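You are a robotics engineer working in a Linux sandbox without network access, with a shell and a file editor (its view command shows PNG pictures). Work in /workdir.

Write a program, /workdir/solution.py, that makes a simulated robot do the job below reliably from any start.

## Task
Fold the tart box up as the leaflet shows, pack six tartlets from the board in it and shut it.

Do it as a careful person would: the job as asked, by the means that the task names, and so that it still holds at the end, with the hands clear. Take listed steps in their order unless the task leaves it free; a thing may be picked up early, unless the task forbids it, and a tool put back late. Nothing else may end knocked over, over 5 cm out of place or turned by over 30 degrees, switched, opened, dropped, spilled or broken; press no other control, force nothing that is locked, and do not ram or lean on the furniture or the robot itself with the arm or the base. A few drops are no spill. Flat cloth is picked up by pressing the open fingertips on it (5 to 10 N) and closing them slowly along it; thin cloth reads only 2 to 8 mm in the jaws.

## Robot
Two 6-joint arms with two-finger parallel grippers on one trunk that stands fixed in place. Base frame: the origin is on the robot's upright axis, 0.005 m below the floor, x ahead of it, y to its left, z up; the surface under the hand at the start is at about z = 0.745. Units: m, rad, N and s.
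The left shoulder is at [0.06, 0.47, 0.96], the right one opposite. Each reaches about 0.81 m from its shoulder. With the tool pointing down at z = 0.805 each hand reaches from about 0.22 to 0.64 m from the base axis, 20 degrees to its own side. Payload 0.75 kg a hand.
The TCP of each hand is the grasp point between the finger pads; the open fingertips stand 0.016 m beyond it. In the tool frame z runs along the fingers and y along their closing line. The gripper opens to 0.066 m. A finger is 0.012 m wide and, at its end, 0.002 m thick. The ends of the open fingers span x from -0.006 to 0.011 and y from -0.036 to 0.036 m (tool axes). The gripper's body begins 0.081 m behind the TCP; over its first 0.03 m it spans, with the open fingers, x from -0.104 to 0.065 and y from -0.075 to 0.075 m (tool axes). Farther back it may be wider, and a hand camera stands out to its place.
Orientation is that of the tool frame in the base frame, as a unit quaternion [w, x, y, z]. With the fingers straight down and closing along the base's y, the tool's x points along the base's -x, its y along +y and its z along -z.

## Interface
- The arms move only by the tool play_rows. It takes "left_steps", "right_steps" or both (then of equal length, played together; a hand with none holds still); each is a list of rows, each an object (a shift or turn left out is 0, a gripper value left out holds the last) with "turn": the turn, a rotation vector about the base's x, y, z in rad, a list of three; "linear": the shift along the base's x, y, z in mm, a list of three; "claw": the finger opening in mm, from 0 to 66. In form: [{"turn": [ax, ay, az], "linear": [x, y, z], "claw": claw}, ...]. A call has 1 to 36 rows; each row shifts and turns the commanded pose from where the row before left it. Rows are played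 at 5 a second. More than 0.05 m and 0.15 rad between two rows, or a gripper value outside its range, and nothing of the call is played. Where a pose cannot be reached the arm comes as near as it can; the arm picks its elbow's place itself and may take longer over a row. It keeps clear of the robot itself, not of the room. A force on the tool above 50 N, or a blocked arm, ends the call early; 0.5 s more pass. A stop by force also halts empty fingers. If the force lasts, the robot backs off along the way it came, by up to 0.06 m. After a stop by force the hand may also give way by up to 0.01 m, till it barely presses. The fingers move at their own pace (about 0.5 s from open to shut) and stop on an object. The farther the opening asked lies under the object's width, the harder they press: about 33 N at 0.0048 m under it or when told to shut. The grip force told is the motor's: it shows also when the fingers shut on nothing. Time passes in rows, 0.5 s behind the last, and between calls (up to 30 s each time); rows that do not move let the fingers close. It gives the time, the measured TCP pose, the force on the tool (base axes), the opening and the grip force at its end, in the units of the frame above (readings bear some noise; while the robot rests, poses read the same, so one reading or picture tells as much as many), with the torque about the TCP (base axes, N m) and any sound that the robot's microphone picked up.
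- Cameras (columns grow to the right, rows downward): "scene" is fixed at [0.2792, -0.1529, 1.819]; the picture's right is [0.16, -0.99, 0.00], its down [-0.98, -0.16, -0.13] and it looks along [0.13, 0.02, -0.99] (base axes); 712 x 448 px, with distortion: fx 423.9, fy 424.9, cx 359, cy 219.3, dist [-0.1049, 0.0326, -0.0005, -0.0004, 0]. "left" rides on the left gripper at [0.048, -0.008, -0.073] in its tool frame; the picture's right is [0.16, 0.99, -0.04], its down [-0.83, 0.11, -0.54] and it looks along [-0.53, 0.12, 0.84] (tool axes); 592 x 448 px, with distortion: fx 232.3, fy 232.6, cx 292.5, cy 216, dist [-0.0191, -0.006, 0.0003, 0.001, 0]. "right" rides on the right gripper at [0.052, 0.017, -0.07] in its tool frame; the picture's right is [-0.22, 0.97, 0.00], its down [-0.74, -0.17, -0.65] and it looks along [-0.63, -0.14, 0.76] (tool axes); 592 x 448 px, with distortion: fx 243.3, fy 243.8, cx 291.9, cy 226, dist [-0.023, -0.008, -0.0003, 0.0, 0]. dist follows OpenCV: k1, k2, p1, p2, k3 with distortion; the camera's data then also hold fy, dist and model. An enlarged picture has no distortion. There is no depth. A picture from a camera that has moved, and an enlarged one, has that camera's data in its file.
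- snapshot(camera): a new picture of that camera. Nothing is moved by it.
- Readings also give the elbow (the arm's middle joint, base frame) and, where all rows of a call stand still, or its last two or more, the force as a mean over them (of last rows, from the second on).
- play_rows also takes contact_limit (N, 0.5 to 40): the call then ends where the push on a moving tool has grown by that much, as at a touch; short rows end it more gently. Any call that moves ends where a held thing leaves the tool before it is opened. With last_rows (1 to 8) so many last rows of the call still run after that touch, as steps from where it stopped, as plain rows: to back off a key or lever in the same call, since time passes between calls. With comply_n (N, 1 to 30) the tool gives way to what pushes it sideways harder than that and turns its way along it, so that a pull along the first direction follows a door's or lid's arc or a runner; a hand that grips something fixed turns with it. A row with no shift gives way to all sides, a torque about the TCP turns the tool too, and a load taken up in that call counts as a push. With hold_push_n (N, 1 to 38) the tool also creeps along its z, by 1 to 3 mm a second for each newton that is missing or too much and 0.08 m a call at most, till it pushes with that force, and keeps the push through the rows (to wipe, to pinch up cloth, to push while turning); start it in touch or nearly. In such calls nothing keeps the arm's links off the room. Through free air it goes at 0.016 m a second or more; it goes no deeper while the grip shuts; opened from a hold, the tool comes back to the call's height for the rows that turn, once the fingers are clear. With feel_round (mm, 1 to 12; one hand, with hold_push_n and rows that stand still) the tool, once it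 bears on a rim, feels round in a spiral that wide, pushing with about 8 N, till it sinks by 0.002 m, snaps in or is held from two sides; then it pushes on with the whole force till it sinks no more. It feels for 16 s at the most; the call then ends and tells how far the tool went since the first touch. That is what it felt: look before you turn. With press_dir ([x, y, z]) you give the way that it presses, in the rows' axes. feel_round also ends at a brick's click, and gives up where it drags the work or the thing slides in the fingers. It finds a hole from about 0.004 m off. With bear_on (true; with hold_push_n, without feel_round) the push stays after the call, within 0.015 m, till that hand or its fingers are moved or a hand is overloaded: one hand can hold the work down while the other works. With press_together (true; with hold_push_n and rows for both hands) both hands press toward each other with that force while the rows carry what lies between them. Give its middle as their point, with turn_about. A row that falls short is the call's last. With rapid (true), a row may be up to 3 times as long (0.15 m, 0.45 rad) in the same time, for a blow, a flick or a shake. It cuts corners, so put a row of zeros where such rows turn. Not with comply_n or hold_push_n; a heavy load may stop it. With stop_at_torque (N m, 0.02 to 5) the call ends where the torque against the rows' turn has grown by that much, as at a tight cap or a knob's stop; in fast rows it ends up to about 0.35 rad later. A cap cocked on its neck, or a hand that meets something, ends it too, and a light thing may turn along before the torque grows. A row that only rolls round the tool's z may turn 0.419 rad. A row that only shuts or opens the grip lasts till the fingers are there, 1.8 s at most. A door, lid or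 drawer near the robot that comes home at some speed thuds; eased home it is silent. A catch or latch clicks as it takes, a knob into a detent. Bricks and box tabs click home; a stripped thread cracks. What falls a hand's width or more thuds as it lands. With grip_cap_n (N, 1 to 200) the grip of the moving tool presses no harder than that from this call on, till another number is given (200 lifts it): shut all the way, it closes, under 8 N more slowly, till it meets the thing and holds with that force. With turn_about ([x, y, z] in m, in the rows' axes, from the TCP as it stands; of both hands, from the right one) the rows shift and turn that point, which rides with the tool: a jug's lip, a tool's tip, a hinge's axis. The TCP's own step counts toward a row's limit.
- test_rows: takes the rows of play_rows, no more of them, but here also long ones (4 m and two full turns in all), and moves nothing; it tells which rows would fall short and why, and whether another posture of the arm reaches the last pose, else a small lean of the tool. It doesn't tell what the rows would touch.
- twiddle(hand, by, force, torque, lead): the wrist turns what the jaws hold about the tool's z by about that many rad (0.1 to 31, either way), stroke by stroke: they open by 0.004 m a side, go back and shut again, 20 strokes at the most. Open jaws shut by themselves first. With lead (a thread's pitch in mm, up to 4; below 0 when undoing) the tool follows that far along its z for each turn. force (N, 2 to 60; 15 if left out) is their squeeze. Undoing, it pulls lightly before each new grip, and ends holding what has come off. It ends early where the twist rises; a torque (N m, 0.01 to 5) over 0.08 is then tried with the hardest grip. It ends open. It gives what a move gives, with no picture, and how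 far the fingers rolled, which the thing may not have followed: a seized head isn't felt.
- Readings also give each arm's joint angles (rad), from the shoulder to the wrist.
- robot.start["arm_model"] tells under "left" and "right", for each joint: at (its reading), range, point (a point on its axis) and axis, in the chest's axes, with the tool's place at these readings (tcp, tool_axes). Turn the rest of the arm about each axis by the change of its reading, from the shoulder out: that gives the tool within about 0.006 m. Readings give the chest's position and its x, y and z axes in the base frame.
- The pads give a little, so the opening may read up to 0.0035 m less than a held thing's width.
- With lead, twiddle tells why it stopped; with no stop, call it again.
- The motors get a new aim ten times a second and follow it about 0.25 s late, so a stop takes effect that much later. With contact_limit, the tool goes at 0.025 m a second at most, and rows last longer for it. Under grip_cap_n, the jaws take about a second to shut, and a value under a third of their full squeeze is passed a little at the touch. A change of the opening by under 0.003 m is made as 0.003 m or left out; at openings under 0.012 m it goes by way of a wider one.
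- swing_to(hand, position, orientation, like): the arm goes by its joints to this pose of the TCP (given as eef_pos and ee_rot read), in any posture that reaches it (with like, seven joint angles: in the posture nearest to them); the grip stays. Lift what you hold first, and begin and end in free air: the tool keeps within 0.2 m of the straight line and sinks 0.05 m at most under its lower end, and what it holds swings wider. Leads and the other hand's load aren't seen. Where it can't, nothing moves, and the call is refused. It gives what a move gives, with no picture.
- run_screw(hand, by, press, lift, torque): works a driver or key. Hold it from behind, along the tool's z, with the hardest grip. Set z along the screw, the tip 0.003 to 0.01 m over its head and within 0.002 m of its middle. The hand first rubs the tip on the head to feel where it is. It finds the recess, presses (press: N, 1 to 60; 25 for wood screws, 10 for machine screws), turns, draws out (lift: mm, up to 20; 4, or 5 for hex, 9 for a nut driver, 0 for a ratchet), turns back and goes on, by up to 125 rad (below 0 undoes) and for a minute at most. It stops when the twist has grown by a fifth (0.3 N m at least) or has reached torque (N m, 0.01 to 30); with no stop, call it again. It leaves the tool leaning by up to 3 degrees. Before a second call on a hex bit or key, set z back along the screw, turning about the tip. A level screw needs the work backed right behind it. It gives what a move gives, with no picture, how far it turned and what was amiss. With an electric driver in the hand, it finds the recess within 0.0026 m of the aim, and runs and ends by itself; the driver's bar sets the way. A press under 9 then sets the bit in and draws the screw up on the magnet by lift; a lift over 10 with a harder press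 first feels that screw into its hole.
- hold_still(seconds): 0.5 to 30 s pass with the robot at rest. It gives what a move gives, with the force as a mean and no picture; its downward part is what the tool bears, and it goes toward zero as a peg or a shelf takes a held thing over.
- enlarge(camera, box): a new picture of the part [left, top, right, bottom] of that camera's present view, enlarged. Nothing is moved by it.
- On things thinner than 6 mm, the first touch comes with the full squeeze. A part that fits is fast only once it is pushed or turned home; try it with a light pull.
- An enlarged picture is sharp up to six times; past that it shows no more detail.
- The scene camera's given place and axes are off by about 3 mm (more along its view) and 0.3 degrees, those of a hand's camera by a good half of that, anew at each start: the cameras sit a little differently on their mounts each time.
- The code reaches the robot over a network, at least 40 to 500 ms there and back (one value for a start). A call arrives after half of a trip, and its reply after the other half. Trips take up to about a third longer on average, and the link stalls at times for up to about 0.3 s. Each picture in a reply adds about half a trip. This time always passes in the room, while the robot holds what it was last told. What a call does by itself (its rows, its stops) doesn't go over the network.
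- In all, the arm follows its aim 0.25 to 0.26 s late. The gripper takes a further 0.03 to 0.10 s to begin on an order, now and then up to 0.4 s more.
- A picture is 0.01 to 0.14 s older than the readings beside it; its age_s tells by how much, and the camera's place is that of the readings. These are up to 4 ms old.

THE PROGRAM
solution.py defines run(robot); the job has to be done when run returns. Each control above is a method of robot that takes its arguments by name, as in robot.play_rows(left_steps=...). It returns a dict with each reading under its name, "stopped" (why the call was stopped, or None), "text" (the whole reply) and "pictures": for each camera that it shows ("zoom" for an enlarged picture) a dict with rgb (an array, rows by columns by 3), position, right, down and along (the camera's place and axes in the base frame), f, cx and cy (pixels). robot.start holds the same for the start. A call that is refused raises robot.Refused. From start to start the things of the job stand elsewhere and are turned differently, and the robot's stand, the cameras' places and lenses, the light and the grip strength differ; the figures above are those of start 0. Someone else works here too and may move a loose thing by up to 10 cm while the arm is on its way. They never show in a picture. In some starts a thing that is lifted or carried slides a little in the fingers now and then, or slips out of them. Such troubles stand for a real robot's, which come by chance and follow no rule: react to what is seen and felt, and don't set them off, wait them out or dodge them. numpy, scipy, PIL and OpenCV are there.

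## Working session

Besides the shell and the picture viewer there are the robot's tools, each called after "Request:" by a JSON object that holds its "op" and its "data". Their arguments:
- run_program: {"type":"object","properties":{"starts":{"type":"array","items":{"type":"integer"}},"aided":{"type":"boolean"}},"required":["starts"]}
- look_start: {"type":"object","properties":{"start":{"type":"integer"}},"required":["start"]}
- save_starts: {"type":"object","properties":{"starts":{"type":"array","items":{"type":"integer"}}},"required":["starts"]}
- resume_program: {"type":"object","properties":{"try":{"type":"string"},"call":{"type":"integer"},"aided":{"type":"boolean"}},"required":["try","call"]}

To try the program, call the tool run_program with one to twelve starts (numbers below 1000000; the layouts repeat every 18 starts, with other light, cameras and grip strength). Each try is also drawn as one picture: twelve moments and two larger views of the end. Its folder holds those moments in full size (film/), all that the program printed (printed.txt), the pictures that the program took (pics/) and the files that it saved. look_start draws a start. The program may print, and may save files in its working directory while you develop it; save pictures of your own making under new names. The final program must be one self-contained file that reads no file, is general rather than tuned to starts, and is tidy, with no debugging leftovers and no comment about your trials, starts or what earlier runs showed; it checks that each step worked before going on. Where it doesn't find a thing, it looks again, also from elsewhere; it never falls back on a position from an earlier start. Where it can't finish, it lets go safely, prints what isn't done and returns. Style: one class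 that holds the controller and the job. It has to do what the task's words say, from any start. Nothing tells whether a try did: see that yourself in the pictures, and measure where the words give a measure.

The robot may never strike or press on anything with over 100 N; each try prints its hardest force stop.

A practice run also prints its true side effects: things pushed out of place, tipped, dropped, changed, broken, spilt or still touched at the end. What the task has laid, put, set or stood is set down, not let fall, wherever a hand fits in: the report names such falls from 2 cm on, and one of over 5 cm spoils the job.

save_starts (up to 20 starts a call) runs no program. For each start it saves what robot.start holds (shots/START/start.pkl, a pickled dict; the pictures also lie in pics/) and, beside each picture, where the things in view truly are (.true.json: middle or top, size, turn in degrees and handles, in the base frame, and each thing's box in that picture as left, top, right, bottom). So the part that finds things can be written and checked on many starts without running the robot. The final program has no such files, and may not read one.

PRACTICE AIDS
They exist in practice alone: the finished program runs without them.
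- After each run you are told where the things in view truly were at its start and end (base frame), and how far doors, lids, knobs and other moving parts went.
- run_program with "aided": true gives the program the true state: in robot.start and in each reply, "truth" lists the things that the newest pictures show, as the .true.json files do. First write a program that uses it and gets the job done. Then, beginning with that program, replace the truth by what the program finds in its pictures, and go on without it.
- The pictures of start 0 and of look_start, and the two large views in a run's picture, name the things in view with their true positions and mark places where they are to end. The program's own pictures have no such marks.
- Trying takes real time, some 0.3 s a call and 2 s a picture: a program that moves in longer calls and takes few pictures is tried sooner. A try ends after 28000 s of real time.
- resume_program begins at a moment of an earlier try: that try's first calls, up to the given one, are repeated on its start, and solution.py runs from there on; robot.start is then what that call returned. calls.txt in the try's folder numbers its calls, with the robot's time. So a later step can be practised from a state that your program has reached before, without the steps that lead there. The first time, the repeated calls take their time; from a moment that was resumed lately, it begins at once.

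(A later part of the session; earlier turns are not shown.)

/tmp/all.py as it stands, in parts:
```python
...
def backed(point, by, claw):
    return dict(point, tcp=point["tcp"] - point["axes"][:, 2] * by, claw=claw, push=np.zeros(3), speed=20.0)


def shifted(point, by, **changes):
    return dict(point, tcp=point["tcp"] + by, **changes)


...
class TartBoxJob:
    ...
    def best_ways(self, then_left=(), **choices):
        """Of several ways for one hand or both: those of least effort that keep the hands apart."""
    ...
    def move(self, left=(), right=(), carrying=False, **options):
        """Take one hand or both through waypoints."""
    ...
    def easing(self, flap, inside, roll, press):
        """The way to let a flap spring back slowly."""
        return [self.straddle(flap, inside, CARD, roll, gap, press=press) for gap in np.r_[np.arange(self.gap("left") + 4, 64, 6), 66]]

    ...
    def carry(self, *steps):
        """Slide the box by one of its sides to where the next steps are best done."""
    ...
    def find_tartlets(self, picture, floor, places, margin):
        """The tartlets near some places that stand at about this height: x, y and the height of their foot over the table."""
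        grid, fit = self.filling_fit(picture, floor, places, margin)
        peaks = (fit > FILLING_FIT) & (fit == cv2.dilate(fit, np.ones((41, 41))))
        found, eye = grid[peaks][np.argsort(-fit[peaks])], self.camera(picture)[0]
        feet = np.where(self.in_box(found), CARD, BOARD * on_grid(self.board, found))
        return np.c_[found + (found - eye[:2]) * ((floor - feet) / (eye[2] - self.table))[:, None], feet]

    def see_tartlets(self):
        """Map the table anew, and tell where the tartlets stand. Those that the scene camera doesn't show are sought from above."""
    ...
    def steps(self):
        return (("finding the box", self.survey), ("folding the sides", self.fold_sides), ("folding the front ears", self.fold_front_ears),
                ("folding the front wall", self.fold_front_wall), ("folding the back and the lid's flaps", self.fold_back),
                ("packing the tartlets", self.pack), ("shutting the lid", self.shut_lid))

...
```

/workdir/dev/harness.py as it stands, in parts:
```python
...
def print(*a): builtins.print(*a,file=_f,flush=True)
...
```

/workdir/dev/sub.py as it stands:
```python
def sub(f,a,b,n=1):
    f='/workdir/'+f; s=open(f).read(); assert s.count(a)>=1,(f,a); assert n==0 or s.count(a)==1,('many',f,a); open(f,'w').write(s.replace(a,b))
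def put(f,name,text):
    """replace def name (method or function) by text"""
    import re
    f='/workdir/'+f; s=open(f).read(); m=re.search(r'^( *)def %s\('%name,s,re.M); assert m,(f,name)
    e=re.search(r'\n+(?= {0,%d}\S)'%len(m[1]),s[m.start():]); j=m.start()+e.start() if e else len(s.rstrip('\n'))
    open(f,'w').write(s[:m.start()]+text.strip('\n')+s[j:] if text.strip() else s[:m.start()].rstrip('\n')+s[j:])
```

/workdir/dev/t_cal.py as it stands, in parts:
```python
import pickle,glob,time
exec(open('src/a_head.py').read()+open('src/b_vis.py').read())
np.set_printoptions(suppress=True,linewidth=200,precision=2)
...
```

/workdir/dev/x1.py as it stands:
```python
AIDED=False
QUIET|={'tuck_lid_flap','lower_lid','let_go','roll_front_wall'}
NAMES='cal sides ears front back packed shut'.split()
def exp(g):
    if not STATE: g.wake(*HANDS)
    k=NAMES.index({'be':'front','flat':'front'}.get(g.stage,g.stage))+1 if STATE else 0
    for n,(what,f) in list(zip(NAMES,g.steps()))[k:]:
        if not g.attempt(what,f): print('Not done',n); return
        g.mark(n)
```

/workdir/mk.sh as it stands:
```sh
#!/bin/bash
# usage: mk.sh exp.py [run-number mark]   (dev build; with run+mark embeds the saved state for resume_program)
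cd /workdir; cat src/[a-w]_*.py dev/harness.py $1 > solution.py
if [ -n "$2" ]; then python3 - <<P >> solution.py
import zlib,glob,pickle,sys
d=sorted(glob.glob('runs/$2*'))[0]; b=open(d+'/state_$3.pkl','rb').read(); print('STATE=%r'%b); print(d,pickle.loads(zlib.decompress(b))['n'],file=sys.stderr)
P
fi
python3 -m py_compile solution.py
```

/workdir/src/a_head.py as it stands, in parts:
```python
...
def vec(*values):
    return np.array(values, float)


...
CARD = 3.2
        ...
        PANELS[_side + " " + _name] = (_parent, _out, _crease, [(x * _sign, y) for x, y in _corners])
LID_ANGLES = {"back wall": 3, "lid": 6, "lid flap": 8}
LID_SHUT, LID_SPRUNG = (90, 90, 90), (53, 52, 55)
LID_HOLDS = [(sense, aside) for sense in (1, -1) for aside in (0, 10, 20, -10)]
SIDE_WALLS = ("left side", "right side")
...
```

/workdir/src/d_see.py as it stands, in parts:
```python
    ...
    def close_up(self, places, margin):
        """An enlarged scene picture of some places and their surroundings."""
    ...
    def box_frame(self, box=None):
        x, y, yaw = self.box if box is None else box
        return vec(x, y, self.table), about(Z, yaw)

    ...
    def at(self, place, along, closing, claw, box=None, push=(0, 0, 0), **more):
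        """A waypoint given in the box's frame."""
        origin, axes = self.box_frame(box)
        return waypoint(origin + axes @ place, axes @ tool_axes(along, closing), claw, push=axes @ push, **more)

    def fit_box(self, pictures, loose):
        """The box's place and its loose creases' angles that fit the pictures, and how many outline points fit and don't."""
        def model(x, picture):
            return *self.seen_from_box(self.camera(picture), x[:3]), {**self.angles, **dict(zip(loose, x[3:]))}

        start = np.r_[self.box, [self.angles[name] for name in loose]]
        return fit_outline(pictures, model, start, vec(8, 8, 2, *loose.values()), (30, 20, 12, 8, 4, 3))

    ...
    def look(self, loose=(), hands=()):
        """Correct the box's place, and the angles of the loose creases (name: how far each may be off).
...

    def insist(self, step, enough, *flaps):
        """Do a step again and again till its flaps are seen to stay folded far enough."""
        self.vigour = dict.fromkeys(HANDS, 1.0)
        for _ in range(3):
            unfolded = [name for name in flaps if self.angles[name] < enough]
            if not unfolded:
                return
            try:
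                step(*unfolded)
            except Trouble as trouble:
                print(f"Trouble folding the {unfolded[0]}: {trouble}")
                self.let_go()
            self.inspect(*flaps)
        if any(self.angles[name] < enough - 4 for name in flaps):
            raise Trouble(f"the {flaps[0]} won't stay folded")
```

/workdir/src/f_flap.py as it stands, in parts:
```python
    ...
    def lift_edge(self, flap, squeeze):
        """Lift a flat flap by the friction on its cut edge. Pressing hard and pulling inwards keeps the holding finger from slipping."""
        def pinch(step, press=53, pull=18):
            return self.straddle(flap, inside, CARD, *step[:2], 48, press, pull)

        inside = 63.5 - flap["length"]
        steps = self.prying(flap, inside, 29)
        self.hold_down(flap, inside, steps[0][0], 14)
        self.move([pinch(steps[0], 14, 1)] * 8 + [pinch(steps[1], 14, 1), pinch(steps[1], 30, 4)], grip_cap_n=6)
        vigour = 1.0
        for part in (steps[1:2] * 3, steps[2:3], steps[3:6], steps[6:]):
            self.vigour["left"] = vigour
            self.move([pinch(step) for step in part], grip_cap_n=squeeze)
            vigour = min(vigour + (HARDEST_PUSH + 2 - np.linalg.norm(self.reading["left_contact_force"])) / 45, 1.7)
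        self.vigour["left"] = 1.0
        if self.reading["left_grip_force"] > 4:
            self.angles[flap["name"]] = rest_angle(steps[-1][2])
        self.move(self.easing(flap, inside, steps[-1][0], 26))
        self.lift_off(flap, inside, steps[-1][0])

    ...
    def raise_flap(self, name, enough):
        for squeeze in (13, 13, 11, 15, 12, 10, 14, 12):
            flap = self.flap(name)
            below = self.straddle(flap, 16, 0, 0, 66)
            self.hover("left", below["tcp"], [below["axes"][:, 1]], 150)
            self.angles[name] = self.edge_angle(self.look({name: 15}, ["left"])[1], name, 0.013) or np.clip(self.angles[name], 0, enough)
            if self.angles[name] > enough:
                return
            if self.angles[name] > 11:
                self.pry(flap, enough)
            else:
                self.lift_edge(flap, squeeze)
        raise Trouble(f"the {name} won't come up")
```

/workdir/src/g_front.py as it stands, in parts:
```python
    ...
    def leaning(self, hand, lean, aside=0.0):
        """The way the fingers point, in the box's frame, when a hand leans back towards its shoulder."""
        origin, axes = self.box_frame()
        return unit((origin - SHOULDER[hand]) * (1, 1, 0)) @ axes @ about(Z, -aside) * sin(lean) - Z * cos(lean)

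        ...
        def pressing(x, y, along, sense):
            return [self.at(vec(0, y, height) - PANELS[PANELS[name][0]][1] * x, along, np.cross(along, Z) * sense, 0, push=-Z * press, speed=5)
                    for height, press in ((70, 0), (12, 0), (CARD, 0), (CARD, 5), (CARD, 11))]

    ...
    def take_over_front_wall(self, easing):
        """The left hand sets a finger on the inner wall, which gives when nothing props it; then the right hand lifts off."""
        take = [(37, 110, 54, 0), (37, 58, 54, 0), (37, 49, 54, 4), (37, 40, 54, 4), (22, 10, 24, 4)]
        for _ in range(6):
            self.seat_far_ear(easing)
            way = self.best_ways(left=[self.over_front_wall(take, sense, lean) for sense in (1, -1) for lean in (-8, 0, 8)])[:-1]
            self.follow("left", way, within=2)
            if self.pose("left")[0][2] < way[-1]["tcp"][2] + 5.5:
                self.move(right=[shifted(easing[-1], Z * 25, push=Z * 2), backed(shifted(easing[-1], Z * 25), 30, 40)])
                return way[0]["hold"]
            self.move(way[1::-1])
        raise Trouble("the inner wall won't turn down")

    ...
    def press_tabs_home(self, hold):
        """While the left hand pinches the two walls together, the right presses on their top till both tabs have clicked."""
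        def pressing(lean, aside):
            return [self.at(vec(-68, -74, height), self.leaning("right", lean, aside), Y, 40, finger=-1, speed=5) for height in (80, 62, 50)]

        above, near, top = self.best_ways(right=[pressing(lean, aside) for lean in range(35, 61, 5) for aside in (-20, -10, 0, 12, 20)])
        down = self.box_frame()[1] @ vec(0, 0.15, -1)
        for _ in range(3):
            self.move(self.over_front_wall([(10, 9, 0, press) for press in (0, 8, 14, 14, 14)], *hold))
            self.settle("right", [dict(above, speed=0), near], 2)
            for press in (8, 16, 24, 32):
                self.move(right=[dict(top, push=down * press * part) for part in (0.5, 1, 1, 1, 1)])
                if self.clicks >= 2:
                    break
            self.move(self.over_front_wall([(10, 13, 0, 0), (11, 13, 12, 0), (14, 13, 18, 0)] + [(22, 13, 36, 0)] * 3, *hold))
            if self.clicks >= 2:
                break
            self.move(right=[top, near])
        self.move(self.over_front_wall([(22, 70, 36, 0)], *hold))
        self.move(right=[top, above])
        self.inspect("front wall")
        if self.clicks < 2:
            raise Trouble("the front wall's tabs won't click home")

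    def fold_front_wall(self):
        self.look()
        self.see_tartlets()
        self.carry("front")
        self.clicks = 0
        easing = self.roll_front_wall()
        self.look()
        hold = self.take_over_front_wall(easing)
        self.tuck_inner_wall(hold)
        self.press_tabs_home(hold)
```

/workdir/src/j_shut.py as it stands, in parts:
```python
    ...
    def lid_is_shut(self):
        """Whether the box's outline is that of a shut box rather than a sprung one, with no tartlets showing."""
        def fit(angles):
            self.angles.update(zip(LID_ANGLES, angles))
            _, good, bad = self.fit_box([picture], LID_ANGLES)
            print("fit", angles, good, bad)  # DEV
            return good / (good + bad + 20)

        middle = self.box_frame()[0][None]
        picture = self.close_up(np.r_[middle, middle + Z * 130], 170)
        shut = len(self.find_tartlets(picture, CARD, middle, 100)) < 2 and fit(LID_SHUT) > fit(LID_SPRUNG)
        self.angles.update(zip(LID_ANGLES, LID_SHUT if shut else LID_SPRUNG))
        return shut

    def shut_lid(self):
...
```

```bash
cd /workdir && python3 - <<'E'
exec(open('dev/sub.py').read())
f='src/g_front.py'
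sub(f,'''                self.move(right=[shifted(easing[-1], Z * 25, push=Z * 2), backed(shifted(easing[-1], Z * 25), 30, 40)])
''','''                self.move(right=self.best_ways(right=[[shifted(easing[-1], self.box_frame()[1] @ by, push=Z) for by in ((-5, -2, 12), away)]
                                                      for away in ((-36, -22, 28), (-12, -35, 28))]))
''')
sub(f,'''            return [self.at(vec(-68, -74, height), self.leaning("right", lean, aside), Y, 40, finger=-1, speed=5) for height in (80, 62, 50)]

        above, near, top = self.best_ways(right=[pressing(lean, aside) for lean in range(35, 61, 5) for aside in (-20, -10, 0, 12, 20)])
        down = self.box_frame()[1] @ vec(0, 0.15, -1)
        for _ in range(3):
''','''            return [self.at(vec(-68, -74, height), self.leaning("right", lean, aside), Y, 40, finger=-1, push=vec(0, 0.15, -1) * press, speed=5)
                    for height, press in ((80, 0), (62, 0), (50, 0), (50, 8), (50, 16), (50, 24), (50, 32))]

        above, near, top, *presses = self.best_ways(right=[pressing(lean, aside) for lean in range(35, 61, 5) for aside in (-20, -10, 0, 12, 20)])
        for _ in range(3):
''')
sub(f,'''            for press in (8, 16, 24, 32):
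                self.move(right=[dict(top, push=down * press * part) for part in (0.5, 1, 1, 1, 1)])
''','''            for press in presses:
                self.move(right=[dict(press, push=press["push"] / 2)] + [press] * 4)
''')
sub(f,'''    def fold_front_wall(self):
        self.look()
        self.see_tartlets()
        self.carry("front")
        self.clicks = 0
''','''    def fold_front_wall(self):
        if self.angles["front wall"] < 20 or not self.still_folded(FRONT_ANGLES, FRONT_SPRUNG):
            self.clicks = 0
        self.look(FRONT_ANGLES if self.angles["front wall"] > 20 else ())
        self.see_tartlets()
        self.carry("front")
''')
sub('src/a_head.py','''LID_ANGLES = {"back wall": 3, "lid": 6, "lid flap": 8}
LID_SHUT, LID_SPRUNG = (90, 90, 90), (53, 52, 55)
''','''LID_ANGLES, LID_SPRUNG = {"back wall": 3, "lid": 6, "lid flap": 8}, (53, 52, 55)
FRONT_ANGLES = {"front wall": 8, "wall top": 15, "inner wall": 15, "left side": 5, "right side": 5, "left front ear": 5, "right front ear": 5}
FRONT_SPRUNG = (46, 40, 10, 75, 75, 85, 85)
''')
sub('src/j_shut.py','''        """Whether the box's outline is that of a shut box rather than a sprung one, with no tartlets showing."""
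        def fit(angles):
            self.angles.update(zip(LID_ANGLES, angles))
            _, good, bad = self.fit_box([picture], LID_ANGLES)
            print("fit", angles, good, bad)  # DEV
            return good / (good + bad + 20)

        middle = self.box_frame()[0][None]
        picture = self.close_up(np.r_[middle, middle + Z * 130], 170)
        shut = len(self.find_tartlets(picture, CARD, middle, 100)) < 2 and fit(LID_SHUT) > fit(LID_SPRUNG)
        self.angles.update(zip(LID_ANGLES, LID_SHUT if shut else LID_SPRUNG))
        return shut
''','''        middle = self.box_frame()[0][None]
        self.angles.update(zip(LID_ANGLES, LID_SPRUNG))
        showing = self.find_tartlets(self.close_up(np.r_[middle, middle + Z * 130], 170), CARD, middle, 100)
        return len(showing) < 2 and self.still_folded(LID_ANGLES, LID_SPRUNG)
''')
sub('src/d_see.py','''    def insist(self,''','''    def still_folded(self, creases, sprung):
        """Whether the box's outline shows these creases square rather than at their sprung angles."""
        def fit(angles):
            self.angles.update(zip(creases, angles))
            _, good, bad = self.fit_box([picture], creases)
            print("fit", angles, good, bad)  # DEV
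            return good / (good + bad + 20)

        middle = self.box_frame()[0][None]
        picture = self.close_up(np.r_[middle, middle + Z * 130], 170)
        best = max((sprung, [90] * len(creases)), key=fit)
        self.angles.update(zip(creases, best))
        return best is not sprung

    def insist(self,''')
E
./pr.sh 134 | head -60 | cut -c1-200; cat pr.sh
```

```text
# runs/134_start202
  ; rs~0 ;e32.0 0.003;F(17 -3 43) g63.1/12 box=(-4 -1 1) rs=2;F(16 -4 38) g63.1/12 box=(-5 -0 1) rs=5;F(16 -4 42) g62.3/13 rs=14;F(8 -2 41) g59.3/12 rs=40; rs~15 box=0;e-5.0 0.009; rs~61 rs=58;e58.0 0

# runs/134_start207
  ; rs~-0 ;e63.0 0.002;F(18 -11 30) g58.0/13 ;F(21 -11 38) g57.8/13 rs=5;F(19 -10 38) g57.5/11 rs=13;F(16 -7 27) g52.1/10 rs=35; rs~12 ;e78.0 0.002; rs~7 rs=45;e46.0 0.025;  rs=48;  ; rs~78 rfe=-4 rs=

for d in runs/$1*; do echo "# $d"; grep -E "lift_edge|Trouble|!!|^edge|look" $d/out.txt | grep -v "left the tool" | sed 's/ L([^)]*)([^)]*)//; s/ [0-9][0-9][0-9]\/[0-9]*//; s/^edge [a-z]* /x e/; s/look ([^)]*)//' | cut -c1-70 | cut -d' ' -f2- | grep -v "g6[45].*/0\|/[4567] " | sed 's/lift_edge: //' | tr '\n' ';' | cut -c1-1500; echo; done
```

```bash
cd /workdir && python3 - <<'E'
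exec(open('dev/sub.py').read())
f='src/f_flap.py'
sub(f,'(13, 13, 11, 15, 12, 10, 14, 12)','(12, 10, 13, 11, 9, 15, 10, 12, 11)')
sub(f,'pinch(steps[1], 30, 4)], grip','pinch(steps[1], 30, 3), pinch(steps[1], 40, 8)], grip')
E
./mk.sh dev/x1.py
```

```text
(no output)
```

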